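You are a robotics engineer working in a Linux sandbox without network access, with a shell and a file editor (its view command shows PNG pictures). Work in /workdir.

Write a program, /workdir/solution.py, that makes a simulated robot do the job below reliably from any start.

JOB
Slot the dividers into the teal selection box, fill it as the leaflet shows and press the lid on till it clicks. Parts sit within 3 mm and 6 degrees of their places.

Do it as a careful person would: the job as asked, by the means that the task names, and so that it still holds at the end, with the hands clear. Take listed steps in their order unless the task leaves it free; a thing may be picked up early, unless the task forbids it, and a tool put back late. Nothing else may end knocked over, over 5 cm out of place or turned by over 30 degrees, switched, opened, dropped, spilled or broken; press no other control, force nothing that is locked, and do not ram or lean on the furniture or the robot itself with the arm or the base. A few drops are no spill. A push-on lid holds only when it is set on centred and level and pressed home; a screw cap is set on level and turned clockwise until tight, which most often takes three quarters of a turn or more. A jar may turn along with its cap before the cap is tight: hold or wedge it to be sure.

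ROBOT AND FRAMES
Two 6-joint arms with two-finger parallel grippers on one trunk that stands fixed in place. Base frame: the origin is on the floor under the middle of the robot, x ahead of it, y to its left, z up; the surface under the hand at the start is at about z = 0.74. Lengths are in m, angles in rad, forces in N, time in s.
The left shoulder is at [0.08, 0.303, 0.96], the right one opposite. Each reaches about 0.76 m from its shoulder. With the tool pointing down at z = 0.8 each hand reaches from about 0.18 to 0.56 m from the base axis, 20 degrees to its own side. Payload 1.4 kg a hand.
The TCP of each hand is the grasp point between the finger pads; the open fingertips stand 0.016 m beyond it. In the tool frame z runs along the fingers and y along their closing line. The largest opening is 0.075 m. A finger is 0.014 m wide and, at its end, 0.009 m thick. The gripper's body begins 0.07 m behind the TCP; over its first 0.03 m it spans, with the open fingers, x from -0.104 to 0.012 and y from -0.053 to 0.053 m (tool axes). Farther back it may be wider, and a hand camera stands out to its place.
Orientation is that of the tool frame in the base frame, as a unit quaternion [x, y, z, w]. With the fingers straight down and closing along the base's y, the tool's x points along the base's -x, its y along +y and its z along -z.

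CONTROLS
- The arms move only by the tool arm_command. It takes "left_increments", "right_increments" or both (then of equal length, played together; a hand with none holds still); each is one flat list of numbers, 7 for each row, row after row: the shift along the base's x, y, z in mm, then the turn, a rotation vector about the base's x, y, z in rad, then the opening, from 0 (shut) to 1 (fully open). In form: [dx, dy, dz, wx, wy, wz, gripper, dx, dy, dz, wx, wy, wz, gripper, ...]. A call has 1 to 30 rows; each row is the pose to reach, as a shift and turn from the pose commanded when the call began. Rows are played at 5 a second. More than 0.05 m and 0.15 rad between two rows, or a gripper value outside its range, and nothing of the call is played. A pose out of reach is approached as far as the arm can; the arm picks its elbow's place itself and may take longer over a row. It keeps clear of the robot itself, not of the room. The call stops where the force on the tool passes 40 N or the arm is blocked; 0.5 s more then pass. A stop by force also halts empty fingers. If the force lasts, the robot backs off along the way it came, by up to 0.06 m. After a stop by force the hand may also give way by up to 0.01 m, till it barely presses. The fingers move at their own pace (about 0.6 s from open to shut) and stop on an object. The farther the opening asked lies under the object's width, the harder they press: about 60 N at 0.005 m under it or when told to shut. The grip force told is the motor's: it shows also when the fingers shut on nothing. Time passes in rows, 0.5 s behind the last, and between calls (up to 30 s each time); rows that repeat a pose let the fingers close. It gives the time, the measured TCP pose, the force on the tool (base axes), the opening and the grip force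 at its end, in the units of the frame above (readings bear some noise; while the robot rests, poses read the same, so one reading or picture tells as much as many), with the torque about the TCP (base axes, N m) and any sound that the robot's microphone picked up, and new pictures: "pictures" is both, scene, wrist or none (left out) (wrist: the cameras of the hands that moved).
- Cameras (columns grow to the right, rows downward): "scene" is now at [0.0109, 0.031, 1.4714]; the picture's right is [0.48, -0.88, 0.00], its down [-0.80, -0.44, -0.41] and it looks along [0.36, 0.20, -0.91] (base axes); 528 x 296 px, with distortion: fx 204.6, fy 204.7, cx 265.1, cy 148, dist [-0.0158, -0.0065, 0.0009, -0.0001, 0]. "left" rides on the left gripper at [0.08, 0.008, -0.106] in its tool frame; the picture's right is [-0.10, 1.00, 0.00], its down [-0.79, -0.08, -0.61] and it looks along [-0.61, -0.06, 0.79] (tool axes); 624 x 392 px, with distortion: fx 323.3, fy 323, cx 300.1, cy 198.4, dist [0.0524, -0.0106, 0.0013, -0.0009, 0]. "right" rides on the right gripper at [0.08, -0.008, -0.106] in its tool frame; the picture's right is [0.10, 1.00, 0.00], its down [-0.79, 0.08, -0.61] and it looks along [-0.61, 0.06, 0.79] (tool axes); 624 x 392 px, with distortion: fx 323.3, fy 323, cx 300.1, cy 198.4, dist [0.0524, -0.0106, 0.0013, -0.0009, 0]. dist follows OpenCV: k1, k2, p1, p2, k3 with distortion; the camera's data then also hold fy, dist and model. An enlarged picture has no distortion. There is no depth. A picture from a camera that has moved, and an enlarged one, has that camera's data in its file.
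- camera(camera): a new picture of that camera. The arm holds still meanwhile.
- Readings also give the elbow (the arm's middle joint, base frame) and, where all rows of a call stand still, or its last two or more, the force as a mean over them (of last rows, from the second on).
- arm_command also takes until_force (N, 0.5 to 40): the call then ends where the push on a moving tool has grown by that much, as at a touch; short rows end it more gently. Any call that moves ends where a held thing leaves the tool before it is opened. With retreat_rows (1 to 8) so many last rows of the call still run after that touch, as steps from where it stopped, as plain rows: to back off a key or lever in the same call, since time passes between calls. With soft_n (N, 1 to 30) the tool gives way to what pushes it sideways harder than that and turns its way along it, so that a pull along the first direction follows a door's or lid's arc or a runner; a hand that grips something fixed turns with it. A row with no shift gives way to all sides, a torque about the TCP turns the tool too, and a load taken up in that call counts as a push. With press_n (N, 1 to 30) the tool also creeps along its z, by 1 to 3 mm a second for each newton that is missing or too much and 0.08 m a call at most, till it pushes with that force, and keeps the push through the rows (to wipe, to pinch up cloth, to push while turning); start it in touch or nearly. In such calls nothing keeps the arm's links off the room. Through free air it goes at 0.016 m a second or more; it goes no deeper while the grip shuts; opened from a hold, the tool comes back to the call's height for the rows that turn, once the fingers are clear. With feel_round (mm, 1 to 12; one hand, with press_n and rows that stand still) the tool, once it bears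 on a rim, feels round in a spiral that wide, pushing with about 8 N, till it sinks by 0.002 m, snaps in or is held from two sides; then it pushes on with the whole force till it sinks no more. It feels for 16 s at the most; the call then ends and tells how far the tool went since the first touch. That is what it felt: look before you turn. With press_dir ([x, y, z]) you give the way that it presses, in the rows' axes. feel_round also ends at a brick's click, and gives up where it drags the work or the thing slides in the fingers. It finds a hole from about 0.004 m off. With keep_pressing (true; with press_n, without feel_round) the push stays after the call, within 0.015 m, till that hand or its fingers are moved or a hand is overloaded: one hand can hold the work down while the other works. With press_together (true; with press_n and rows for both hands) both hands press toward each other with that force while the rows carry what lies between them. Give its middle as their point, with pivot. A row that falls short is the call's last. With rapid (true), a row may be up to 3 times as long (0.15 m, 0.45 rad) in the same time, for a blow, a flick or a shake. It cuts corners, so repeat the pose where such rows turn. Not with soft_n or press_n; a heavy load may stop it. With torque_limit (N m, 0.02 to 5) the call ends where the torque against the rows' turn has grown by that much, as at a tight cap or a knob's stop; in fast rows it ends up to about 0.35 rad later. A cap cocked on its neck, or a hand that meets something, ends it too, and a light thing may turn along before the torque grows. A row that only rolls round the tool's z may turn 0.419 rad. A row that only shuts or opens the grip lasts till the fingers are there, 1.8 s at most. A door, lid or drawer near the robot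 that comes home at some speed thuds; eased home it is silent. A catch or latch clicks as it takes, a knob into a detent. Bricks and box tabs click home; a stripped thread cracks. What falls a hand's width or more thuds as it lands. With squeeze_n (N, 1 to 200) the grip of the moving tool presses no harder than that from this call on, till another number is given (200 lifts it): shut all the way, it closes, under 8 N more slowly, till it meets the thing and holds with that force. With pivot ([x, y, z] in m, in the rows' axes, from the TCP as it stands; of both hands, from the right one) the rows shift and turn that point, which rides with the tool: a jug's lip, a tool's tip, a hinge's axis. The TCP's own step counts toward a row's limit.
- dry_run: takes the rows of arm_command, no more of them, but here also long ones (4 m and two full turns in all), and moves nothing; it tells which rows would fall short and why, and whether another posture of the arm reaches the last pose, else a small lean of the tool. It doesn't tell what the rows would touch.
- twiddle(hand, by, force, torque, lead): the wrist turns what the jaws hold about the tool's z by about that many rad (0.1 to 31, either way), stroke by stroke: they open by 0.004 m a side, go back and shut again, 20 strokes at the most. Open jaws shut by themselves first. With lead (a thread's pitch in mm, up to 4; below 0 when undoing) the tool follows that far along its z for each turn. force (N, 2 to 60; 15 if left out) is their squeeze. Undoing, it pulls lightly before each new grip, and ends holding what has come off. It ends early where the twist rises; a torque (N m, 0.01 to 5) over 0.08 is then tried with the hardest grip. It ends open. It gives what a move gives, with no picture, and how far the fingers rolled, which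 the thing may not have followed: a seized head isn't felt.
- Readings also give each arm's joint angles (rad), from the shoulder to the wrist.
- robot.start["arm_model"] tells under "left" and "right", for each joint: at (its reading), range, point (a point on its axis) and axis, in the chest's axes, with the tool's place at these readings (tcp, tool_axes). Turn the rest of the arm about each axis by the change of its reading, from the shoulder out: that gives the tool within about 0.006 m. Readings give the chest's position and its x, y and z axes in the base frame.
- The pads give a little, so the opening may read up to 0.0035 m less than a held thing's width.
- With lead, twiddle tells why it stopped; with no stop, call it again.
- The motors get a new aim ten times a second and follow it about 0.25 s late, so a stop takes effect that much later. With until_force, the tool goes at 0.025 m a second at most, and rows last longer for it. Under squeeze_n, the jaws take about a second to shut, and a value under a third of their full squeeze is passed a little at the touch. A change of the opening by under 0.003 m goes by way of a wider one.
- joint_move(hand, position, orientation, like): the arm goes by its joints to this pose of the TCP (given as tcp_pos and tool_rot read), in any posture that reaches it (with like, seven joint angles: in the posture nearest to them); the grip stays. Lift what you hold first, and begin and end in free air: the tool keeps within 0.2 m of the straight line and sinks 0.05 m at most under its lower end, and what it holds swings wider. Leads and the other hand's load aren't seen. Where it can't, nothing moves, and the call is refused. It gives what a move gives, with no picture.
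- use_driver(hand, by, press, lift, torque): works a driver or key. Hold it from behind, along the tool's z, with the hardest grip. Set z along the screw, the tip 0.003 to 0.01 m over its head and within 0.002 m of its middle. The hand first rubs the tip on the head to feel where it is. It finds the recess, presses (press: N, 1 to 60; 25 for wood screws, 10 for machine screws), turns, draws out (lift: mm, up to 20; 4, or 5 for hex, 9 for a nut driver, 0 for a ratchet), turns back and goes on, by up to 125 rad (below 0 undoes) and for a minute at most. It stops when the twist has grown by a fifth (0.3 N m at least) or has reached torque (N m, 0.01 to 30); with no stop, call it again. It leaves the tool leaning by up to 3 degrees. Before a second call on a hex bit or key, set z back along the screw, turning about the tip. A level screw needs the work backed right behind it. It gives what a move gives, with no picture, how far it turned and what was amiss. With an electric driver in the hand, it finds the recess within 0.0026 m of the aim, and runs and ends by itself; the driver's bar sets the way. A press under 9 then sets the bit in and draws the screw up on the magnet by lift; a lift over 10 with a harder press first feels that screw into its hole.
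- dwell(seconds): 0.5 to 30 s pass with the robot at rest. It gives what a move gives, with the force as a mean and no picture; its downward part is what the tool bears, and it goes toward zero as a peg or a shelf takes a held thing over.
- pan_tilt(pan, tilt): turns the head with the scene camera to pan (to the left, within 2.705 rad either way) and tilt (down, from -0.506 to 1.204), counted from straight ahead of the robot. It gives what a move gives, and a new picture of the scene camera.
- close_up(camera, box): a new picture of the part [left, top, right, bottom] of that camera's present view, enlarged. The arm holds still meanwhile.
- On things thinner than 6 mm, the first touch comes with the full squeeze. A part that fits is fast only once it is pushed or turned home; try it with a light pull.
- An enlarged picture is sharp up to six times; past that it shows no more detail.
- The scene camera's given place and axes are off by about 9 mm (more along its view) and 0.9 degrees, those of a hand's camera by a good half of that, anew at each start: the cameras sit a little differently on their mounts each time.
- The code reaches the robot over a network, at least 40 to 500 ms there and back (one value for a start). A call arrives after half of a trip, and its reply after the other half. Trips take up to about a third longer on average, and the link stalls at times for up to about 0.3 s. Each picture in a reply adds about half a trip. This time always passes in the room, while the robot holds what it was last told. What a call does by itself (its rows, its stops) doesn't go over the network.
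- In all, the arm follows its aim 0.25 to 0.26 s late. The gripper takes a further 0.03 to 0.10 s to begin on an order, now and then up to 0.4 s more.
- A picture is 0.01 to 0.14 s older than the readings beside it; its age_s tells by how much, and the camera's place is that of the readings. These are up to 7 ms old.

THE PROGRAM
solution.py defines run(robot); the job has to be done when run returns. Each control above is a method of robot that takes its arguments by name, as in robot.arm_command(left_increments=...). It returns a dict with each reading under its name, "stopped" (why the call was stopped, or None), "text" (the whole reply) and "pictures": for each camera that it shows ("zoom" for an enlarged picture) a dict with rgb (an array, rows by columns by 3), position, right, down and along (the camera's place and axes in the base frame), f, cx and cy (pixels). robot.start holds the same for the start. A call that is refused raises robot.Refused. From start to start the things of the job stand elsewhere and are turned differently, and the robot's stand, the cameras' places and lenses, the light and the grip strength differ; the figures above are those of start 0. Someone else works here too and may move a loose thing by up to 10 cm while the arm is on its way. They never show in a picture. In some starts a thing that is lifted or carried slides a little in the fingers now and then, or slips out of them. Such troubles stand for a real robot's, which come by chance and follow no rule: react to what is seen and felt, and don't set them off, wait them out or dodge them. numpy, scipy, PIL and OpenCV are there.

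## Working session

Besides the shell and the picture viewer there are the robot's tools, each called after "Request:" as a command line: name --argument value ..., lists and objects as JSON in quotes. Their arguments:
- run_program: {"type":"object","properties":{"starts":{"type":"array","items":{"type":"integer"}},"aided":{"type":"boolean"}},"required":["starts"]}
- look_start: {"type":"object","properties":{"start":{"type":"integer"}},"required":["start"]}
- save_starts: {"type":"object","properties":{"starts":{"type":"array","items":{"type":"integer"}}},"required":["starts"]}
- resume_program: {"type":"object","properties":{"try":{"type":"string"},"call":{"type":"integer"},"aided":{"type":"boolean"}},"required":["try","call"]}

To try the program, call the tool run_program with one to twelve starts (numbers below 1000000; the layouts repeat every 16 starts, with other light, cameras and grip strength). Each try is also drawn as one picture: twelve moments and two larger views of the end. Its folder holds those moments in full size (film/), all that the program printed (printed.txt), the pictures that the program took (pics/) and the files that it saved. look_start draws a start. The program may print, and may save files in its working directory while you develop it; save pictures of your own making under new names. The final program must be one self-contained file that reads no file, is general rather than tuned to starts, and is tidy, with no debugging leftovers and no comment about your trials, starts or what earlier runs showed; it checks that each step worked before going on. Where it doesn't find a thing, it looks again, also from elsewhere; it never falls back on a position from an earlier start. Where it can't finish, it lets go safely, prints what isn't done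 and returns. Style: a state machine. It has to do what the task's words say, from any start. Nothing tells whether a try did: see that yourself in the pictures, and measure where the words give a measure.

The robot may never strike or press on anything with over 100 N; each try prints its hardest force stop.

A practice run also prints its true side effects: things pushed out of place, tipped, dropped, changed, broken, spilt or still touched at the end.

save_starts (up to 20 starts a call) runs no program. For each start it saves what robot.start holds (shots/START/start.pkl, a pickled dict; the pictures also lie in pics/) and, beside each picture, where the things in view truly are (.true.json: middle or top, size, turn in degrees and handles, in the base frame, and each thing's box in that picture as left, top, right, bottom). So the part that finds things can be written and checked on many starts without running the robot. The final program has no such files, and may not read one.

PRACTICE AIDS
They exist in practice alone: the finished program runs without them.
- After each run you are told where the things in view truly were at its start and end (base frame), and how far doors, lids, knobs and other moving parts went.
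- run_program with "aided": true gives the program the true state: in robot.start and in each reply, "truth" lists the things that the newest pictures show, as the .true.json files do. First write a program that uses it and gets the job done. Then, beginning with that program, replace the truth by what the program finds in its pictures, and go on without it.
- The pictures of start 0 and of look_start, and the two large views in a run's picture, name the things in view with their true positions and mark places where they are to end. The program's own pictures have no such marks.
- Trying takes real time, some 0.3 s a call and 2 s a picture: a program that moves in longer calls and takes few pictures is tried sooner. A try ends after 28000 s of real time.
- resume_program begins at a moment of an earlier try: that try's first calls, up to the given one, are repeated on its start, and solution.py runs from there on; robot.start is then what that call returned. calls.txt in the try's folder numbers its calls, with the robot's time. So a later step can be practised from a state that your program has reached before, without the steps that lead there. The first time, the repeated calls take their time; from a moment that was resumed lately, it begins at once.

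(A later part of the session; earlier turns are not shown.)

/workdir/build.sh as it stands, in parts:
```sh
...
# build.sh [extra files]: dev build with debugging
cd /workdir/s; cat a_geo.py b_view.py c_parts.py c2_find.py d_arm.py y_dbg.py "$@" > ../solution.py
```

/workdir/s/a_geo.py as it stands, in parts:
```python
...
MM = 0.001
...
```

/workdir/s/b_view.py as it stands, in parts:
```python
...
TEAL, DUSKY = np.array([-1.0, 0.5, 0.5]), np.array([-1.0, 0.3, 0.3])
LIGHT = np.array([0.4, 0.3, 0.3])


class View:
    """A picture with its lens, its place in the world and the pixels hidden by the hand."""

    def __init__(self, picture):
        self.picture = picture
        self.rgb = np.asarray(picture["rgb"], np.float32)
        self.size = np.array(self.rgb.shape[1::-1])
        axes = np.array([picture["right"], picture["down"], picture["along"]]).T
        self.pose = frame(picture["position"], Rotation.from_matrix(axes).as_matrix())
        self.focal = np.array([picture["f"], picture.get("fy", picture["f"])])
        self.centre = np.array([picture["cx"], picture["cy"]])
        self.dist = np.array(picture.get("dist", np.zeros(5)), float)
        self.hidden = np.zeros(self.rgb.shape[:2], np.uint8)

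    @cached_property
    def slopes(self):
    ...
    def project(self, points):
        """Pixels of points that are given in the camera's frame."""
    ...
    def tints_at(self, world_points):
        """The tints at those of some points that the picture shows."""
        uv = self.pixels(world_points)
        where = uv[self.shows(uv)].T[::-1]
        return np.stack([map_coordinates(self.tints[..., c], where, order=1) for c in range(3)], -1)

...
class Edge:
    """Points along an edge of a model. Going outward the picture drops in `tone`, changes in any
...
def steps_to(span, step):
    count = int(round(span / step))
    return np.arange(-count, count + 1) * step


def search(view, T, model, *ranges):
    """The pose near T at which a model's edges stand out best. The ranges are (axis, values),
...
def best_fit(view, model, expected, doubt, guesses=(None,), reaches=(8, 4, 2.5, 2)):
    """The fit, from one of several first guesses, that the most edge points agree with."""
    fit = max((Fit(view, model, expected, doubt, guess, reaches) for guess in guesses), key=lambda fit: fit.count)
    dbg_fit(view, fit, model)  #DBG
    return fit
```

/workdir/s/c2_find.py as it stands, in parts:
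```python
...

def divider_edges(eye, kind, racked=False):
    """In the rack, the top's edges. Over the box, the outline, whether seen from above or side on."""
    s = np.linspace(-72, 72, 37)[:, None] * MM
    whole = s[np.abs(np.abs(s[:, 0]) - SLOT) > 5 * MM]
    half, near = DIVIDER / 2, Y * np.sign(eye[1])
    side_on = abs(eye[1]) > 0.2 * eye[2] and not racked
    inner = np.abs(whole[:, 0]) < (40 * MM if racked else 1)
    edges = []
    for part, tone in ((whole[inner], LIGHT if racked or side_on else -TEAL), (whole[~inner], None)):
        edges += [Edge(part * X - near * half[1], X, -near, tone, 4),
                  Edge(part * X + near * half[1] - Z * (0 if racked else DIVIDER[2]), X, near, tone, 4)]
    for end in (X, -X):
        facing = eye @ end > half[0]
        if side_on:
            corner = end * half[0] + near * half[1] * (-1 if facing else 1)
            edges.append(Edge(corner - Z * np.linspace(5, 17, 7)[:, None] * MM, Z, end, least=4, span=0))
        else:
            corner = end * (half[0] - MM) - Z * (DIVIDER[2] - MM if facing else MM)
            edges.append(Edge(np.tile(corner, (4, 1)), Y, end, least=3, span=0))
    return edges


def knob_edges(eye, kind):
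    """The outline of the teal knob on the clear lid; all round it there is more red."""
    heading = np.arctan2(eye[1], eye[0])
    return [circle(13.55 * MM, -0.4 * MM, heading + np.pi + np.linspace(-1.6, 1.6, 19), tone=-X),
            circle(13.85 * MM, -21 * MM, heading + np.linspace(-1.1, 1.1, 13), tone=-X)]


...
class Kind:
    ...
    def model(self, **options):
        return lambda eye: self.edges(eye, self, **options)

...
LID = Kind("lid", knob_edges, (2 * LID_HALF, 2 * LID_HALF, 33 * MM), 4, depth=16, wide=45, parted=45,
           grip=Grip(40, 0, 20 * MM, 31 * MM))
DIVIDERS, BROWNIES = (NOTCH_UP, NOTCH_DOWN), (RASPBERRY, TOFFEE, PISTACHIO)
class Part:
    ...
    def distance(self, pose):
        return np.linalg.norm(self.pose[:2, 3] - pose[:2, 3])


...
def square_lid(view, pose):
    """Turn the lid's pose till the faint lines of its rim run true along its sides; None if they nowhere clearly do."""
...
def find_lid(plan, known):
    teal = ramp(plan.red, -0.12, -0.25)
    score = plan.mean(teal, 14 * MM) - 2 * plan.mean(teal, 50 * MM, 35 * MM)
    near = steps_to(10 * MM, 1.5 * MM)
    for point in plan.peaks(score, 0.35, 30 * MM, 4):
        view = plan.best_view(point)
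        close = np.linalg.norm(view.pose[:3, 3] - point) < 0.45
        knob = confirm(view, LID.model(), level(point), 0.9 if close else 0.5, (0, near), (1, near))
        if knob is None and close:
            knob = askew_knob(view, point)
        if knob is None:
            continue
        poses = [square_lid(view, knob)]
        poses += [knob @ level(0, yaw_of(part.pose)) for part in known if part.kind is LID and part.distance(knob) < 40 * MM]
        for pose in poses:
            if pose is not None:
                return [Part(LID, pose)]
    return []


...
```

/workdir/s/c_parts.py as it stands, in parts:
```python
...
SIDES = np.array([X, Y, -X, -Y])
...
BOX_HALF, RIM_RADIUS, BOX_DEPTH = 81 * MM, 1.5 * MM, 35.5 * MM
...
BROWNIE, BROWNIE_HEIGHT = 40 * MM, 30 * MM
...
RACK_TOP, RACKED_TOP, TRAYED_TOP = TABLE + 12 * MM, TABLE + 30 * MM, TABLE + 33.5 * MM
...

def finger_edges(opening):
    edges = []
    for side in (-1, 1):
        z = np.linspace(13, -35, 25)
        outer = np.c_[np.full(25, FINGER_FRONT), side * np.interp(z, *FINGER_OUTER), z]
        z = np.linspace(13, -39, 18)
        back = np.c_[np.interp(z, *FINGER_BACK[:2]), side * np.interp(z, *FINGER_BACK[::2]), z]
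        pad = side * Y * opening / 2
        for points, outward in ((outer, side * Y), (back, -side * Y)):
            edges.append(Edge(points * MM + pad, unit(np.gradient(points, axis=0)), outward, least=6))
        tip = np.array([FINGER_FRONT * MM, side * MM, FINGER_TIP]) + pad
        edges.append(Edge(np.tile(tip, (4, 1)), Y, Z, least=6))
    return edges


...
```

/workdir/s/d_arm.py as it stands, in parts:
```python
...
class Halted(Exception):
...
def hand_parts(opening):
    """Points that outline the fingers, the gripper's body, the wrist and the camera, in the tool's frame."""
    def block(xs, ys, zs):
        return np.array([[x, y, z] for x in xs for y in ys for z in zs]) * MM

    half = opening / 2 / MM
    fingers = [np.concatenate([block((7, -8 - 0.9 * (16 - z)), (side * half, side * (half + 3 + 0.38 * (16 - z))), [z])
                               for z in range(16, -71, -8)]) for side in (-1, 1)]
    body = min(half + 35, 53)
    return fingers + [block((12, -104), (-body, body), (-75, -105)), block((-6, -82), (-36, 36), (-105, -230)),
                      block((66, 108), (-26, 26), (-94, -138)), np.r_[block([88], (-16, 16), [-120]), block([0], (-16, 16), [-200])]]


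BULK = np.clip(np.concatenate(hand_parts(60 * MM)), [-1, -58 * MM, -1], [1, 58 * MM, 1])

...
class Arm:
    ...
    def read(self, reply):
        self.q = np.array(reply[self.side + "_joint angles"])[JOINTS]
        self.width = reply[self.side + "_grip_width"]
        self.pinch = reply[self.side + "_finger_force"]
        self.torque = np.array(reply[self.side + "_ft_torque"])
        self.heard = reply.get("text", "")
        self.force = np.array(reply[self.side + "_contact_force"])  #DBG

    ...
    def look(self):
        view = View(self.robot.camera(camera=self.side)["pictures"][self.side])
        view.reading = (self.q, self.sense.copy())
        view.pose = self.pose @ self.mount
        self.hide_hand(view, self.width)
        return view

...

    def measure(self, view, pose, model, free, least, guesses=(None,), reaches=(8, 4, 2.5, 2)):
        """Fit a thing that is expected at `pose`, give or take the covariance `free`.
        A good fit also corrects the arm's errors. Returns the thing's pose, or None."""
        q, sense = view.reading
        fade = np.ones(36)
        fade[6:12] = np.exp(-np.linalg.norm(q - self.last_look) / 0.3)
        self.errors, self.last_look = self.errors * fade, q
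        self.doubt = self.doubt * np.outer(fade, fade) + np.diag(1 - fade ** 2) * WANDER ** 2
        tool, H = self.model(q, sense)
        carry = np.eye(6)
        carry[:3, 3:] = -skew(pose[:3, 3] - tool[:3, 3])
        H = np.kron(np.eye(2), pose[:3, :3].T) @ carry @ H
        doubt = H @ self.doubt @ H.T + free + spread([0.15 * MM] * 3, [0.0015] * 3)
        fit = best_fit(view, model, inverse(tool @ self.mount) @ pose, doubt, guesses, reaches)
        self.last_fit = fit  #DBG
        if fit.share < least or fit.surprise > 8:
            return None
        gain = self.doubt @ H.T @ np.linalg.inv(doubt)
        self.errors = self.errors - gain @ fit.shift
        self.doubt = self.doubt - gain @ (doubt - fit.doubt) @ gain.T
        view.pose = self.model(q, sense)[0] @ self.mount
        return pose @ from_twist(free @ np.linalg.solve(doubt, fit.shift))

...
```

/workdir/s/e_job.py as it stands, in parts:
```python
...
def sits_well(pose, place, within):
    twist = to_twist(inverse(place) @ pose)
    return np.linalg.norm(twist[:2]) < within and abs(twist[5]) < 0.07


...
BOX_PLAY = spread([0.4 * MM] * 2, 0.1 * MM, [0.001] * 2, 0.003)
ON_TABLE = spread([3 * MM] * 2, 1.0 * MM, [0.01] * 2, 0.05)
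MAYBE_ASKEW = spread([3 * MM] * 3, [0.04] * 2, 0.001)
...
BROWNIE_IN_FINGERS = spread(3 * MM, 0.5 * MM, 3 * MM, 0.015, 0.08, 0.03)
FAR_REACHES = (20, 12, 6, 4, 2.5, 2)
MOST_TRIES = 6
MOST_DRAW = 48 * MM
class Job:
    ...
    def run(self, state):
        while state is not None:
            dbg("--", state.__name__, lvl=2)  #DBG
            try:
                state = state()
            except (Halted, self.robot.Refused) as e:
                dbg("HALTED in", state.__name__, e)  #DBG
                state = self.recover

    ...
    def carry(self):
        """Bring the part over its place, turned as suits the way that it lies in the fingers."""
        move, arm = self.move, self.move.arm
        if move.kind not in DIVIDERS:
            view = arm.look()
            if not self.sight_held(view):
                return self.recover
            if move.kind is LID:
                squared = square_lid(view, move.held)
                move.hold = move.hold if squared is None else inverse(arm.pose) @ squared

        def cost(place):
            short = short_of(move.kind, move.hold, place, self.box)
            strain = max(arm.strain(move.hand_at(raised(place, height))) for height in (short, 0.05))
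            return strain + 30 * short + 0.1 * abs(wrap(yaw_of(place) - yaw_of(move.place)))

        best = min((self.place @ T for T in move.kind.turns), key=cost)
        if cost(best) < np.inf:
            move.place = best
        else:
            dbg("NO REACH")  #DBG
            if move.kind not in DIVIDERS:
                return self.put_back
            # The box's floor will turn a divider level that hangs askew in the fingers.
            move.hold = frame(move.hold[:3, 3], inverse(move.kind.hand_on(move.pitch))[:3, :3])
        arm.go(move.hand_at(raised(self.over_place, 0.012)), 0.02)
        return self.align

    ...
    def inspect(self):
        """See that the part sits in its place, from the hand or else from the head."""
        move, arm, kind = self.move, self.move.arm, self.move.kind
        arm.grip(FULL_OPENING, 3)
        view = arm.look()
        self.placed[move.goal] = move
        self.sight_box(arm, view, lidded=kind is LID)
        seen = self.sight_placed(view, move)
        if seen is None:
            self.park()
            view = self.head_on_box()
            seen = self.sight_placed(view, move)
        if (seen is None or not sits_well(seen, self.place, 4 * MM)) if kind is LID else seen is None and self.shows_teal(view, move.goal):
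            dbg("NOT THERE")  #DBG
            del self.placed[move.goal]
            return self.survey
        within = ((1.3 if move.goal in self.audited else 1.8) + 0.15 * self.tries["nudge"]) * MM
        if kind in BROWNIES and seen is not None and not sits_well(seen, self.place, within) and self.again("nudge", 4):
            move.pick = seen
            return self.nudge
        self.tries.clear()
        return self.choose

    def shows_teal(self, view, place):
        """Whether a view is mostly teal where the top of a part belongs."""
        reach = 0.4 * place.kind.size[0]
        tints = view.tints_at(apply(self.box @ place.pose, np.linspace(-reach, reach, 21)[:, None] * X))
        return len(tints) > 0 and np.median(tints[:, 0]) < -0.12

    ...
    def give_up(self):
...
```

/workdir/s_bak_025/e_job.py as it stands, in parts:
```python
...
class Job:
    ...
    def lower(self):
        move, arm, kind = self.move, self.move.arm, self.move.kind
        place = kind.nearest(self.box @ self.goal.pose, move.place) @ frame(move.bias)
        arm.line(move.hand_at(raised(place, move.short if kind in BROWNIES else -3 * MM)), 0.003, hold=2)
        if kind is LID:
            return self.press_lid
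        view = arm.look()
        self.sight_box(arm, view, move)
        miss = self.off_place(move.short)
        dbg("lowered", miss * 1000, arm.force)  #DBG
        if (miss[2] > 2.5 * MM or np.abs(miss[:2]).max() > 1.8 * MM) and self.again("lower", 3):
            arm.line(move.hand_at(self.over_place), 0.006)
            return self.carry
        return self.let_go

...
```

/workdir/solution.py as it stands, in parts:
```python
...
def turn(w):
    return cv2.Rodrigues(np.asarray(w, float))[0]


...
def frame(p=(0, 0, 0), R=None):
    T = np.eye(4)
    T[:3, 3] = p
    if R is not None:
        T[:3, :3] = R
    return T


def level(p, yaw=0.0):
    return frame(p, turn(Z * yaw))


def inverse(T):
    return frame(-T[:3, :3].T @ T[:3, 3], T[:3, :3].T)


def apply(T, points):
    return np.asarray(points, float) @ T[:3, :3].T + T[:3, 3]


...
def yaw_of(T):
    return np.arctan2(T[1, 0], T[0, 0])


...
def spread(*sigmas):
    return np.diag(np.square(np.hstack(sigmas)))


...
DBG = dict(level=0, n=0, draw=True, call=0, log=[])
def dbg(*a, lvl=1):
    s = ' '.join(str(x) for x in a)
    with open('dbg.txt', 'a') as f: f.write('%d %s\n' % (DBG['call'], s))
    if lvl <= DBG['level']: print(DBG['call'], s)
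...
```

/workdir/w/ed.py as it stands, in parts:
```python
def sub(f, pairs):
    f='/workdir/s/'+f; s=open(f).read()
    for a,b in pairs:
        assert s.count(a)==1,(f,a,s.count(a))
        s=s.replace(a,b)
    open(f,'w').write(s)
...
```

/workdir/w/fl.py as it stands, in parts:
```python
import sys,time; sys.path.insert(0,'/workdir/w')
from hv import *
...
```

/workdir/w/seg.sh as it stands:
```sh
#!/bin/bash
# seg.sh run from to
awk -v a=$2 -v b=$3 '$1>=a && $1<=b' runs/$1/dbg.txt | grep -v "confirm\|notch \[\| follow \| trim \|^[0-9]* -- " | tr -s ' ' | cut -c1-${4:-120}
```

```bash
cd /workdir; cat w/lint.py; cat res.sh; cat s/x14.py; cat w/ed.py
```

```text
import ast,sys,builtins
src=open(sys.argv[1] if len(sys.argv)>1 else 'solution.py').read(); t=ast.parse(src)
defined=set(dir(builtins))
for n in ast.walk(t):
    if isinstance(n,(ast.FunctionDef,ast.ClassDef)): defined.add(n.name)
    elif isinstance(n,ast.Name) and isinstance(n.ctx,ast.Store): defined.add(n.id)
    elif isinstance(n,ast.arg): defined.add(n.arg)
    elif isinstance(n,ast.alias): defined.add((n.asname or n.name).split('.')[0])
    elif isinstance(n,ast.ExceptHandler) and n.name: defined.add(n.name)
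print('undefined',{n.id for n in ast.walk(t) if isinstance(n,ast.Name) and n.id not in defined})
attrs={n.attr for n in ast.walk(t) if isinstance(n,ast.Attribute) and isinstance(n.ctx,ast.Store)}|{n.name for n in ast.walk(t) if isinstance(n,ast.FunctionDef)}
own=('self','move','arm','kind','view','fit','part','goal','plan')
print('attrs',{n.value.id+'.'+n.attr for n in ast.walk(t) if isinstance(n,ast.Attribute) and isinstance(n.value,ast.Name) and n.value.id in own and n.attr not in attrs})
used={n.id for n in ast.walk(t) if isinstance(n,ast.Name) and isinstance(n.ctx,ast.Load)}|{n.attr for n in ast.walk(t) if isinstance(n,ast.Attribute) and isinstance(n.ctx,ast.Load)}
print('unused',{n.name for n in ast.walk(t) if isinstance(n,(ast.FunctionDef,ast.ClassDef)) and n.name not in used and not n.name.startswith('__')}|{n.id for n in ast.walk(t) if isinstance(n,ast.Name) and isinstance(n.ctx,ast.Store) and n.id not in used}|{n.attr for n in ast.walk(t) if isinstance(n,ast.Attribute) and isinstance(n.ctx,ast.Store) and n.attr not in used})
#!/bin/bash
# res.sh RUN CALL [extra.py]: build a solution that goes on from a saved state
cd /workdir; ./build.sh e_job.py $3
cat >> solution.py <<P

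def run(robot):
    robot = Counted(robot); DBG['call'] = $2
    job = dbg_resume(robot, '/workdir/runs/$1/state$(printf %03d $2).pkl')
    dbg_run(job, job.choose)
P

del LEAFLET[:4]; del LEAFLET[5:]
SETS = [(1, 33, 55), (1.3, 32.5, 55), (200, 36.5, 42), (200, 37.5, 42), (199, 36.5, 46)]
def grasp(self):
    move, arm, kind = self.move, self.move.arm, self.move.kind
    for _ in range(3):
        arm.line(move.hand_at(move.pick), 0.004)
        if abs((move.held - move.pick)[2, 3]) < 2 * MM: break
    arm.trim(move.hand_at(move.pick), 0.9 * MM)
    arm.grip(kind.wide, 2)
    side = arm.side
    t = [self.robot.last['clock']]
    def call(rows, **k):
        r = self.robot.arm_command(**{side + '_increments': [float(v) for row in rows for v in (0, 0, row[0], 0, 0, 0, row[1] / 75)]}, pictures='none', **k)
        s = '%.1fs %.1f/%.1f%s' % (r['clock'] - t[0], r[side + '_grip_width'] * 1000, r[side + '_finger_force'], ' STOP' if r['stopped'] else '')
        t[0] = r['clock']
        return s, r[side + '_grip_width'] * 1000, r[side + '_finger_force']
    def poll(n):
        o = []
        for _ in range(n):
            r = self.robot.dwell(seconds=0.5)
            o.append('%.2f:%.1f/%.1f' % (r['clock'] - t[0], r[side + '_grip_width'] * 1000, r[side + '_finger_force']))
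        return ' '.join(o)
    if kind is RASPBERRY and self.robot.start['left_tcp_pos'][1] > -1:
        for sq, c, pre in ((1.5, 0, 55), (1.5, 0, 55), (200, 36.5, 42), (200, 36.5, 42)):
            call([(0, 55)]); call([(0, pre)])
            dbg('T', sq, c, call([(0.3, c)], squeeze_n=sq)[0], poll(4))
            call([(0, 55)])
    sq, c, pre = SETS[(len(self.placed) + int(self.robot.start['left_tcp_pos'][0] * 1e4)) % 5]
    for rep in range(30):
        if pre < 55: call([(0, pre)], squeeze_n=200)
        out = [call([(0, c)], squeeze_n=sq), call([(0, c)] * 3), call([(0.5, c), (1, c), (1, c), (0.5, c), (0, c), (0, c)]), call([(0.5, c), (1, c), (1, c), (0.5, c), (0, c), (0, c)])]
        call([(0, 55)])
        dbg('X', kind.name[:1], sq, c, ' | '.join(o[0] for o in out))
    arm.aim = None; arm.read(self.robot.last)
    self.release(kind.wide)
    self.placed[move.goal] = move; self.audited.add(move.goal); self.loose.remove(move.part); self.tries.clear()
    self.placed[move.goal].done = move.part
    return self.choose
Job.grasp = grasp
_stock = Job.take_stock
def take_stock(self, *a):
    _stock(self, *a)
    self.loose = [p for p in self.loose if all(p.distance(m.done.pose) > 0.02 for m in self.placed.values())]
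Job.take_stock = take_stock
def sub(f, pairs):
    f='/workdir/s/'+f; s=open(f).read()
    for a,b in pairs:
        assert s.count(a)==1,(f,a,s.count(a))
        s=s.replace(a,b)
    open(f,'w').write(s)
def between(f, a, b, new):
    f='/workdir/s/'+f; s=open(f).read()
    assert s.count(a)==1,(f,a,s.count(a))
    i=s.index(a); j=s.index(b,i+len(a)) if b else len(s)
    open(f,'w').write(s[:i]+new+s[j:])
```

```bash
cd /workdir; w/seg.sh 044_start201 468 500 200 | cut -c1-260; sed -n '476,486p' runs/044_start201/calls.txt | cut -c1-200; grep -h "seek held" runs/04[2-5]*/dbg.txt | awk '{gsub(/[\[\]]/," "); if (($4>2||$4<-2||$6>2||$6<-2||$8>60||$8<-60) && $11>0.6) print}' | head -30; grep -h "side on" runs/04[2-5]*/dbg.txt | awk '{gsub(/[\[\]]/," "); if (($6>2.5||$6<-2.5||$8>50||$8<-50)) print}' | head -20
```

```text
468 box left [ 1. 1.9 -0.6 2.9 -0. 4.1] share 1.00 n 87 s 1.8
468 placed pistach [-52.3 52.3] world [ 0.3 -1.5] -0.2 deg share 1.00
471 head box [-0.1 0.3 0.4 0.2 0.1 -1.1] share 0.85
471 placed raspber [0. 0.] world [0.1 0.3] 0.3 deg share 0.97
471 placed toffee [ 0. -52.3] world [ 1.3 -0.4] 0.2 deg share 0.51
471 placed toffee [52.3 0. ] world [-0.5 -0.2] 0.3 deg share 1.00
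471 placed toffee [-52.3 0. ] world [-0.8 -0.8] -0.2 deg share 0.97
471 placed toffee [ 0. 52.3] world [ 0.9 -0.4] 0.6 deg share 0.60
471 placed pistach [ 52.3 -52.3] world [-0.4 -0.6] 0.4 deg share 1.00
471 placed pistach [-52.3 -52.3] world [0.4 0.8] 0.3 deg share 1.00
471 placed pistach [52.3 52.3] world [ 0.7 -0.7] 0.1 deg share 1.00
471 placed pistach [-52.3 52.3] world [ 0.2 -1.4] -0.3 deg share 1.00
471 == 13 lid right [ 557.3 -275.2 773.3] yaw -108>89 pitch 0.0
473 found [('lid', [556, -277, 772])]
475 aim [-1.2 0.6 -1.7 -4.1 0.1 0.2] share 1.00 s 0.8
475 miss [ 1.1 2.8 2.6 5. -0.8 -3.1]
477 last look [-0.7 0.2 0.1 -0. 0.4 -0. ] share 0.97
478 clasp 25.8/33.7
479 clasp 25.8/34.5
479 grasp off [-0.6 0. 1. 6.7 0.2 1.2] width 25.8 34.5
481 seek held [ 0.2 0.1 -0.1 3.8 -0.8 0. ] share 0.95 n 20 w 25.8
481 square lid 0.5 deg, 5.5
483 ! stopped in row 10 (right hand): the held thing left the tool; the commanded pose is now the measured one ['stopped in row 10 (right hand): the held thing left the tool; the commanded pose is now
483 HALTED in carry stopped in row 10 (right hand): the held thing left the tool; the commanded pose is now the measured one
483 RECOVER 0.0 [433.4 -46.2 853.1]
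497 square lid -0.5 deg, 75.8
497 found [('lid', [580, -57, 774])]
497 survey ['lid']
497 == 13 lid right [579.6 -56.7 773.7] yaw -1>-1 pitch 0.5
499 found [('lid', [582, -57, 775])]
476 756.1 s arm_command
477 756.3 s camera
478 757.7 s arm_command
479 759.1 s arm_command
480 761.8 s arm_command
481 762.0 s camera
482 769.0 s arm_command
483 771.6 s arm_command
484 771.8 s camera
485 772.1 s close_up
486 773.1 s joint_move
238 seek held  -0.1 -0.1 -3.8  0.5  8.7  5.3  share 0.97 n 61 w 35.4
285 seek held   0.  -0.1 -3.1  0.5 15.4  0.6  share 0.94 n 59 w 34.8
187 seek held   0.2 -0.1 -2.3 -0.5 15.6  0.2  share 0.95 n 56 w 33.3
292 seek held   0.1  0.  -3.6 -0.4 14.1  3.1  share 0.93 n 57 w 35.1
514 seek held  -0.1  0.  -2.4 -0.6 -2.5  0.   share 1.00 n 21 w 25.7
268 seek held  -1.1 -0.  -3.4 -3.5 36.4  5.6  share 0.90 n 53 w 36.4
274 seek held  -0.6 -0.1 -3.6  2.2 -2.  -6.1  share 0.92 n 56 w 36.0
346 seek held  -4.8 -0.   4.   0.6 -7.7 -0.4  share 0.79 n 55 w 39.3
277 seek held   -2.8  -0.2  -1.4   0.4 -13.5   4.4  share 0.78 n 49 w 34.5
296 seek held   2.4 -0.2 -3.1  2.3 14.4  2.5  share 0.87 n 55 w 34.8
357 seek held  -1.4  0.1 -2.1  3.8  2.  -1.2  share 0.85 n 50 w 35.5
195 seek held  -0.  -0.  -2.5  0.7  5.6 -2.8  share 1.00 n 61 w 34.7
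220 seek held   0.6 -0.2 -5.9  1.4 38.6  0.1  share 0.95 n 57 w 34.5
301 seek held   0.1 -0.1 -6.   0.7 15.4  3.1  share 1.00 n 63 w 37.5
195 seek held   0.1  0.  -5.9  2.3  6.3 -0.8  share 0.90 n 57 w 35.3
297 seek held  -0.2 -0.1 -2.3 -2.  11.2 -0.7  share 0.89 n 54 w 35.1
345 seek held  -0.1  0.1 -4.5 -0.3  3.3  3.8  share 0.93 n 70 w 39.5
273 seek held  -0.1 -0.2 -4.4  1.2 -6.4  5.3  share 0.97 n 61 w 35.5
333 seek held   0.3 -0.1 -4.3 -0.  31.8  2.5  share 0.95 n 58 w 34.8
189 seek held  -0.6 -0.1 -4.5  1.9  6.3  0.8  share 0.98 n 62 w 35.4
211 seek held  -4.   0.   1.5  3.3 29.3 -3.   share 0.86 n 50 w 34.8
382 seek held  -2.4 -0.   1.4  4.1  6.6 -6.   share 0.86 n 60 w 38.7
406 seek held    5.4  -0.3  -2.5  -1.1 -26.8   0.5  share 0.84 n 59 w 38.5
246 seek held   0.3 -0.1 -4.4 -0.2 26.3 -0.5  share 0.86 n 51 w 35.6
433 seek held  -0.3 -0.  -5.1  1.3  3.1  6.6  share 0.95 n 71 w 39.2
417 seek held   0.3 -0.  -4.6  2.3  0.1 -2.8  share 0.86 n 63 w 37.9
464 seek held   0.2 -0.1 -5.5  0.6 -0.7 -0.6  share 0.92 n 69 w 39.6
290 seek held  -0.  -0.1 -3.  -0.4  1.7  1.4  share 0.92 n 56 w 34.6
424 seek held    0.7  -0.2  -7.    2.7 -18.4  -6.1  share 0.93 n 70 w 39.1
231 seek held  -2.1 -0.   0.9  0.6 13.4 -5.9  share 0.78 n 46 w 34.8
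66 side on   2.7  0.5 -5.   1.7  3.4 -0.2  share 1.00 n 58
128 side on   2.7  0.3 -2.7 -1.5  1.8 -0.1  share 1.00 n 57
155 side on   1.4  0.4 -4.  -0.8  0.  -0.1  share 1.00 n 58
54 side on   1.1  0.2 -2.7 -2.2 16.  -0.   share 1.00 n 68
78 side on   6.1  0.2 -4.1  0.3  9.4  0.2  share 0.99 n 66
104 side on   5.7  0.3 -4.5  2.  15.4  0.1  share 0.94 n 65
130 side on   5.3  0.2 -3.4  2.  14.7  0.1  share 0.97 n 64
163 side on  -1.5  0.2 -2.7  1.9 -5.8 -0.1  share 1.00 n 66
76 side on   1.2  0.1 -2.6 -0.6  7.9  0.9  share 0.98 n 62
100 side on   1.2  0.1 -2.7 -0.4  5.1  0.8  share 0.98 n 63
77 side on   2.7  0.1 -2.6  0.9 -3.8 -0.2  share 1.00 n 69
106 side on   3.9  0.2 -3.2  1.1 10.6  0.2  share 0.95 n 61
130 side on   2.7  0.3 -4.2 -1.2 14.6  0.   share 0.97 n 66
155 side on   4.9  0.3 -3.3 -1.4  5.9 -0.1  share 0.97 n 64
82 side on   1.8  0.2 -2.9  2.  -0.9  0.4  share 1.00 n 69
139 side on    -3.7    0.1   -0.2    2.1 -147.9   -1.2  share 1.00 n 59
54 side on   2.5  0.2 -3.   1.2  2.1 -0.1  share 1.00 n 62
83 side on   1.8  0.3 -3.3 -0.6 -4.   0.1  share 1.00 n 60
111 side on   2.5  0.5 -5.6  0.3 -1.8  0.3  share 0.98 n 63
148 side on    1.8   0.3  -3.5  -0.8 -13.2   0.1  share 1.00 n 60
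```

```bash
cd /workdir; cat > final.sh <<'E'
#!/bin/bash
# final.sh: the program without its debugging
cd /workdir/s
python3 - <<'P'
import re
parts=[open(f).read().strip('\n') for f in ('a_geo.py','b_view.py','c_parts.py','c2_find.py','d_arm.py','e_job.py')]
lines=[l for l in '\n\n\n'.join(parts).split('\n') if '#DBG' not in l]
open('/workdir/solution.py','w').write('\n'.join(lines).rstrip('\n')+'\n')
P
cd /workdir; python3 w/lint.py; grep -n -i "dbg\|pickle\|open(" solution.py; wc -l solution.py
E
chmod +x final.sh
python3 - <<'E'
import sys; sys.path.insert(0,'/workdir/w')
from ed import *
s=open('/workdir/s/a_geo.py').read()
open('/workdir/s/a_geo.py','w').write('''"""Slot the dividers into the teal selection box, fill it as the leaflet shows and press the lid on.

The head's camera finds the box and the loose parts. The arms' readings are too coarse for the
fits, so each hand's camera keeps track of where the hand truly is by the edges of the box and
the parts. The class Job holds the state machine; each part goes through the states

    choose > scout > take_aim > grasp > carry > align > (lower or press) > let_go > inspect

and a state whose check fails leads to one that mends it, or at last to give_up.
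Poses are 4 x 4 matrices; a twist is a shift followed by a rotation vector.
"""

'''+s)
sub('e_job.py',[("except (Halted, self.robot.Refused) as e:\n                dbg(\"HALTED in\", state.__name__, e)  #DBG","except (Halted, self.robot.Refused):\n                dbg(\"HALTED in\", state.__name__, __import__('sys').exc_info()[1])  #DBG"),
('''        if (seen is None or not sits_well(seen, self.place, 4 * MM)) if kind is LID else seen is None and self.shows_teal(view, move.goal):
''','''        if kind is LID:
            missing = seen is None or not sits_well(seen, self.place, 4 * MM)
        else:
            missing = seen is None and self.shows_teal(view, move.goal)
        if missing:
''')])
sub('b_view.py',[("        self.hidden = np.zeros(self.rgb.shape[:2], np.uint8)\n","        self.hidden = np.zeros(self.rgb.shape[:2], np.uint8)\n        self.reading = None\n")])
E
./final.sh; awk 'length>130' solution.py | wc -l; awk 'length>120' solution.py | wc -l; python3 -m pyflakes solution.py 2>&1 | head; python3 -c "import pycodestyle" 
```

```text
undefined set()
attrs {'self.__dict__', 'self.STEP', 'plan.STEP', 'kind.dots', 'kind.layers', 'kind.dot_radius'}
unused {'_'}
1744 solution.py
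6
19
python3.13: No module named pyflakesTraceback (most recent call last):
  File "<string>", line 1, in <module>
    import pycodestyle
ModuleNotFoundError: No module named 'pycodestyle'
```

```bash
cd /workdir; for f in a_geo b_view c_parts c2_find d_arm e_job; do grep -v "#DBG" s/$f.py | awk -v f=$f 'length>120{print f": "$0}'; done; python3 - <<'E'
import ast
t=ast.parse(open('/workdir/solution.py').read())
for f in ast.walk(t):
    if isinstance(f,ast.FunctionDef):
        args={a.arg for a in f.args.args}|({f.args.vararg.arg} if f.args.vararg else set())
        used={n.id for n in ast.walk(f) if isinstance(n,ast.Name) and isinstance(n.ctx,ast.Load)}
        st={n.id for n in ast.walk(f) if isinstance(n,ast.Name) and isinstance(n.ctx,ast.Store)}
        u=(args|st)-used-{'self','_'}
        if u: print(f.name,u)
E
```

```text
c_parts:     cv2.fillConvexPoly(shape, cv2.convexHull(np.round(view.project(apply(T, outline)) / step + pad).astype(np.int32)), 1)
c_parts:     rim = np.concatenate([normal * (BOX_HALF - RIM_RADIUS) + steps_to(72 * MM, 4 * MM)[:, None] * np.cross(Z, normal) for normal in SIDES])
c2_find:             edges += [Edge(normal * BROWNIE / 2 - Z * depth + s, along, -Z) for depth in kind.layers[:1 if boxed else 2]]
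c2_find:         cells = np.round((apply(part.pose, part.kind.corners * [1, 1, 0])[:, :2] - self.points[0, 0, :2]) / self.STEP).astype(int)
c2_find:     border = np.concatenate([normal * 15 * MM + steps_to(14 * MM, 2 * MM)[:, None] * np.cross(Z, normal) for normal in SIDES])
c2_find:     beside = view.tints_at(apply(pose, [[x, y, -0.018] for x in steps_to(0.036, 0.006) for y in steps_to(0.018, 0.006)]))
c2_find:         poses += [knob @ level(0, yaw_of(part.pose)) for part in known if part.kind is LID and part.distance(knob) < 40 * MM]
d_arm:                       block((66, 108), (-26, 26), (-94, -138)), np.r_[block([88], (-16, 16), [-120]), block([0], (-16, 16), [-200])]]
d_arm:         read_tool = frame(robot.start[side + "_tcp_pos"], Rotation.from_quat(robot.start[side + "_tool_rot"]).as_matrix())
d_arm:             rows += [frame(last[:3, 3] + shift * k, turn(spin * k) @ last[:3, :3]) for k in np.arange(1, parts + 1) / parts]
e_job:     tips = apply(pick, [[x, y, 0] for x in (-0.02, -0.007, 0.007) for y in np.array([-1, 1]) * (kind.wide / 2 + 4 * MM)])
e_job:     gaps = [np.abs(apply(inverse(other.pose), tips)[:, :2]).max(1).min() - BROWNIE / 2 for other in others if other.kind in BROWNIES]
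e_job:         box = arm.measure(view, self.anchor, model, BOX_PLAY, least, reaches=(12, 6, 4, 2.5, 2) if lidded else (8, 4, 2.5, 2))
e_job:         fit = best_fit(view, box_edges, inverse(view.pose) @ self.box, spread([0.7 * MM] * 3, [0.003] * 3), reaches=(4, 2.5, 2))
e_job:                 found = [part for part in finder(plan, self.loose) if part.kind is LID or part.distance(self.box) > BOX_HALF * 1.2]
e_job:             pose = arm.measure(view, move.pick, move.looks, MAYBE_ASKEW if kind is LID else ON_TABLE, 0.55, [guess], (5, 3, 2))
e_job:         fit = best_fit(view, move.looks, inverse(view.pose) @ move.pick, spread([0.8 * MM] * 2, 0.6 * MM, [0.004] * 2, 0.01), reaches=(6, 3, 2))
e_job:         guess = search(view, expected, move.kind.model(), (0, steps_to(30 * MM, 1.5 * MM)), (2, steps_to(9 * MM, 1.5 * MM)), (4, steps_to(0.5, 0.02)))
e_job:         return self.lower_brownie if move.kind in BROWNIES else self.dip_divider if move.kind in DIVIDERS else self.press_lid
divider_edges {'kind'}
knob_edges {'kind'}
```

```bash
cd /workdir; python3 - <<'E'
import sys; sys.path.insert(0,'/workdir/w')
from ed import *
sub('c_parts.py',[
("    cv2.fillConvexPoly(shape, cv2.convexHull(np.round(view.project(apply(T, outline)) / step + pad).astype(np.int32)), 1)\n",
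 "    hull = cv2.convexHull(np.round(view.project(apply(T, outline)) / step + pad).astype(np.int32))\n    cv2.fillConvexPoly(shape, hull, 1)\n"),
("    rim = np.concatenate([normal * (BOX_HALF - RIM_RADIUS) + steps_to(72 * MM, 4 * MM)[:, None] * np.cross(Z, normal) for normal in SIDES])\n",
 "    rim = square(BOX_HALF - RIM_RADIUS, steps_to(72 * MM, 4 * MM))\n"),
("def finger_edges(opening):", '''def square(half, steps):
    """Points on the sides of a level square, at some steps from the middle of each."""
    return np.concatenate([normal * half + steps[:, None] * np.cross(Z, normal) for normal in SIDES])


def finger_edges(opening):'''),
])
sub('c2_find.py',[
("            edges += [Edge(normal * BROWNIE / 2 - Z * depth + s, along, -Z) for depth in kind.layers[:1 if boxed else 2]]\n",
 "            layers = kind.layers[:1] if boxed else kind.layers\n            edges += [Edge(normal * BROWNIE / 2 - Z * depth + s, along, -Z) for depth in layers]\n"),
("        cells = np.round((apply(part.pose, part.kind.corners * [1, 1, 0])[:, :2] - self.points[0, 0, :2]) / self.STEP).astype(int)\n",
 "        corners = apply(part.pose, part.kind.corners * [1, 1, 0])\n        cells = np.round((corners - self.points[0, 0])[:, :2] / self.STEP).astype(int)\n"),
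("""    border = np.concatenate([normal * 15 * MM + steps_to(14 * MM, 2 * MM)[:, None] * np.cross(Z, normal) for normal in SIDES])
    tints = view.tints_at(apply(pose, border))
""","""    tints = view.tints_at(apply(pose, square(15 * MM, steps_to(14 * MM, 2 * MM))))
"""),
("    beside = view.tints_at(apply(pose, [[x, y, -0.018] for x in steps_to(0.036, 0.006) for y in steps_to(0.018, 0.006)]))\n",
 "    rack = [[x, y, RACK_TOP - RACKED_TOP] for x in steps_to(36 * MM, 6 * MM) for y in steps_to(18 * MM, 6 * MM)]\n    beside = view.tints_at(apply(pose, rack))\n"),
("""        poses = [square_lid(view, knob)]
        poses += [knob @ level(0, yaw_of(part.pose)) for part in known if part.kind is LID and part.distance(knob) < 40 * MM]
        for pose in poses:
""","""        before = [part.pose for part in known if part.kind is LID and part.distance(knob) < 40 * MM]
        for pose in [square_lid(view, knob), *(knob @ level(0, yaw_of(T)) for T in before)]:
"""),
("def divider_edges(eye, kind, racked=False):","def divider_edges(eye, _kind, racked=False):"),
("def knob_edges(eye, kind):","def knob_edges(eye, _kind):"),
])
sub('d_arm.py',[
("""    return fingers + [block((12, -104), (-body, body), (-75, -105)), block((-6, -82), (-36, 36), (-105, -230)),
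                      block((66, 108), (-26, 26), (-94, -138)), np.r_[block([88], (-16, 16), [-120]), block([0], (-16, 16), [-200])]]
""","""    return fingers + [block((12, -104), (-body, body), (-75, -105)),
                      block((-6, -82), (-36, 36), (-105, -230)),
                      block((66, 108), (-26, 26), (-94, -138)),
                      np.r_[block([88], (-16, 16), [-120]), block([0], (-16, 16), [-200])]]
"""),
("""        read_tool = frame(robot.start[side + "_tcp_pos"], Rotation.from_quat(robot.start[side + "_tool_rot"]).as_matrix())
        self.mount = inverse(read_tool) @ View(robot.start["pictures"][side]).pose
""","""        tool = frame(robot.start[side + "_tcp_pos"], Rotation.from_quat(robot.start[side + "_tool_rot"]).as_matrix())
        self.mount = inverse(tool) @ View(robot.start["pictures"][side]).pose
"""),
("""            rows += [frame(last[:3, 3] + shift * k, turn(spin * k) @ last[:3, :3]) for k in np.arange(1, parts + 1) / parts]
""","""            for part in np.arange(1, parts + 1) / parts:
                rows.append(frame(last[:3, 3] + shift * part, turn(spin * part) @ last[:3, :3]))
"""),
])
sub('e_job.py',[
("""    tips = apply(pick, [[x, y, 0] for x in (-0.02, -0.007, 0.007) for y in np.array([-1, 1]) * (kind.wide / 2 + 4 * MM)])
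    gaps = [np.abs(apply(inverse(other.pose), tips)[:, :2]).max(1).min() - BROWNIE / 2 for other in others if other.kind in BROWNIES]
""","""    out = kind.wide / 2 + 4 * MM
    tips = apply(pick, [[x * MM, y, 0] for x in (-20, -7, 7) for y in (-out, out)])
    gaps = [np.abs(apply(inverse(other.pose), tips)[:, :2]).max(1).min() - BROWNIE / 2
            for other in others if other.kind in BROWNIES]
"""),
("""        box = arm.measure(view, self.anchor, model, BOX_PLAY, least, reaches=(12, 6, 4, 2.5, 2) if lidded else (8, 4, 2.5, 2))
""","""        box = arm.measure(view, self.anchor, model, BOX_PLAY, least, reaches=FAR_REACHES[1:] if lidded else REACHES)
"""),
("""        fit = best_fit(view, box_edges, inverse(view.pose) @ self.box, spread([0.7 * MM] * 3, [0.003] * 3), reaches=(4, 2.5, 2))
""","""        doubt = spread([0.7 * MM] * 3, [0.003] * 3)
        fit = best_fit(view, box_edges, inverse(view.pose) @ self.box, doubt, reaches=(4, 2.5, 2))
"""),
("""                found = [part for part in finder(plan, self.loose) if part.kind is LID or part.distance(self.box) > BOX_HALF * 1.2]
""","""                found = [part for part in finder(plan, self.loose)
                         if part.kind is LID or part.distance(self.box) > BOX_HALF * 1.2]
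"""),
("""            pose = arm.measure(view, move.pick, move.looks, MAYBE_ASKEW if kind is LID else ON_TABLE, 0.55, [guess], (5, 3, 2))
""","""            free = MAYBE_ASKEW if kind is LID else ON_TABLE
            pose = arm.measure(view, move.pick, move.looks, free, 0.55, [guess], (5, 3, 2))
"""),
("""        fit = best_fit(view, move.looks, inverse(view.pose) @ move.pick, spread([0.8 * MM] * 2, 0.6 * MM, [0.004] * 2, 0.01), reaches=(6, 3, 2))
""","""        doubt = spread([0.8 * MM] * 2, 0.6 * MM, [0.004] * 2, 0.01)
        fit = best_fit(view, move.looks, inverse(view.pose) @ move.pick, doubt, reaches=(6, 3, 2))
"""),
("""        guess = search(view, expected, move.kind.model(), (0, steps_to(30 * MM, 1.5 * MM)), (2, steps_to(9 * MM, 1.5 * MM)), (4, steps_to(0.5, 0.02)))
""","""        guess = search(view, expected, move.kind.model(),
                       (0, steps_to(30 * MM, 1.5 * MM)), (2, steps_to(9 * MM, 1.5 * MM)), (4, steps_to(0.5, 0.02)))
"""),
("""        return self.lower_brownie if move.kind in BROWNIES else self.dip_divider if move.kind in DIVIDERS else self.press_lid
""","""        if move.kind is LID:
            return self.press_lid
        return self.lower_brownie if move.kind in BROWNIES else self.dip_divider
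"""),
("FAR_REACHES = (20, 12, 6, 4, 2.5, 2)\n",""),
])
sub('b_view.py',[
("LIGHT = np.array([0.4, 0.3, 0.3])\n","LIGHT = np.array([0.4, 0.3, 0.3])\n\n# How many pixels to either side of a model's edges the rounds of a fit look.\nREACHES, FAR_REACHES = (8, 4, 2.5, 2), (20, 12, 6, 4, 2.5, 2)\n"),
("guesses=(None,), reaches=(8, 4, 2.5, 2)):","guesses=(None,), reaches=REACHES):"),
])
sub('d_arm.py',[("guesses=(None,), reaches=(8, 4, 2.5, 2)):","guesses=(None,), reaches=REACHES):")])
E
./final.sh; awk 'length>120' solution.py | wc -l; python3 -c "import solution"; cp solution.py final_046.py
```

```text
undefined set()
attrs {'plan.STEP', 'kind.dots', 'kind.dot_radius', 'kind.layers', 'self.__dict__', 'self.STEP'}
unused {'_'}
1765 solution.py
0
```

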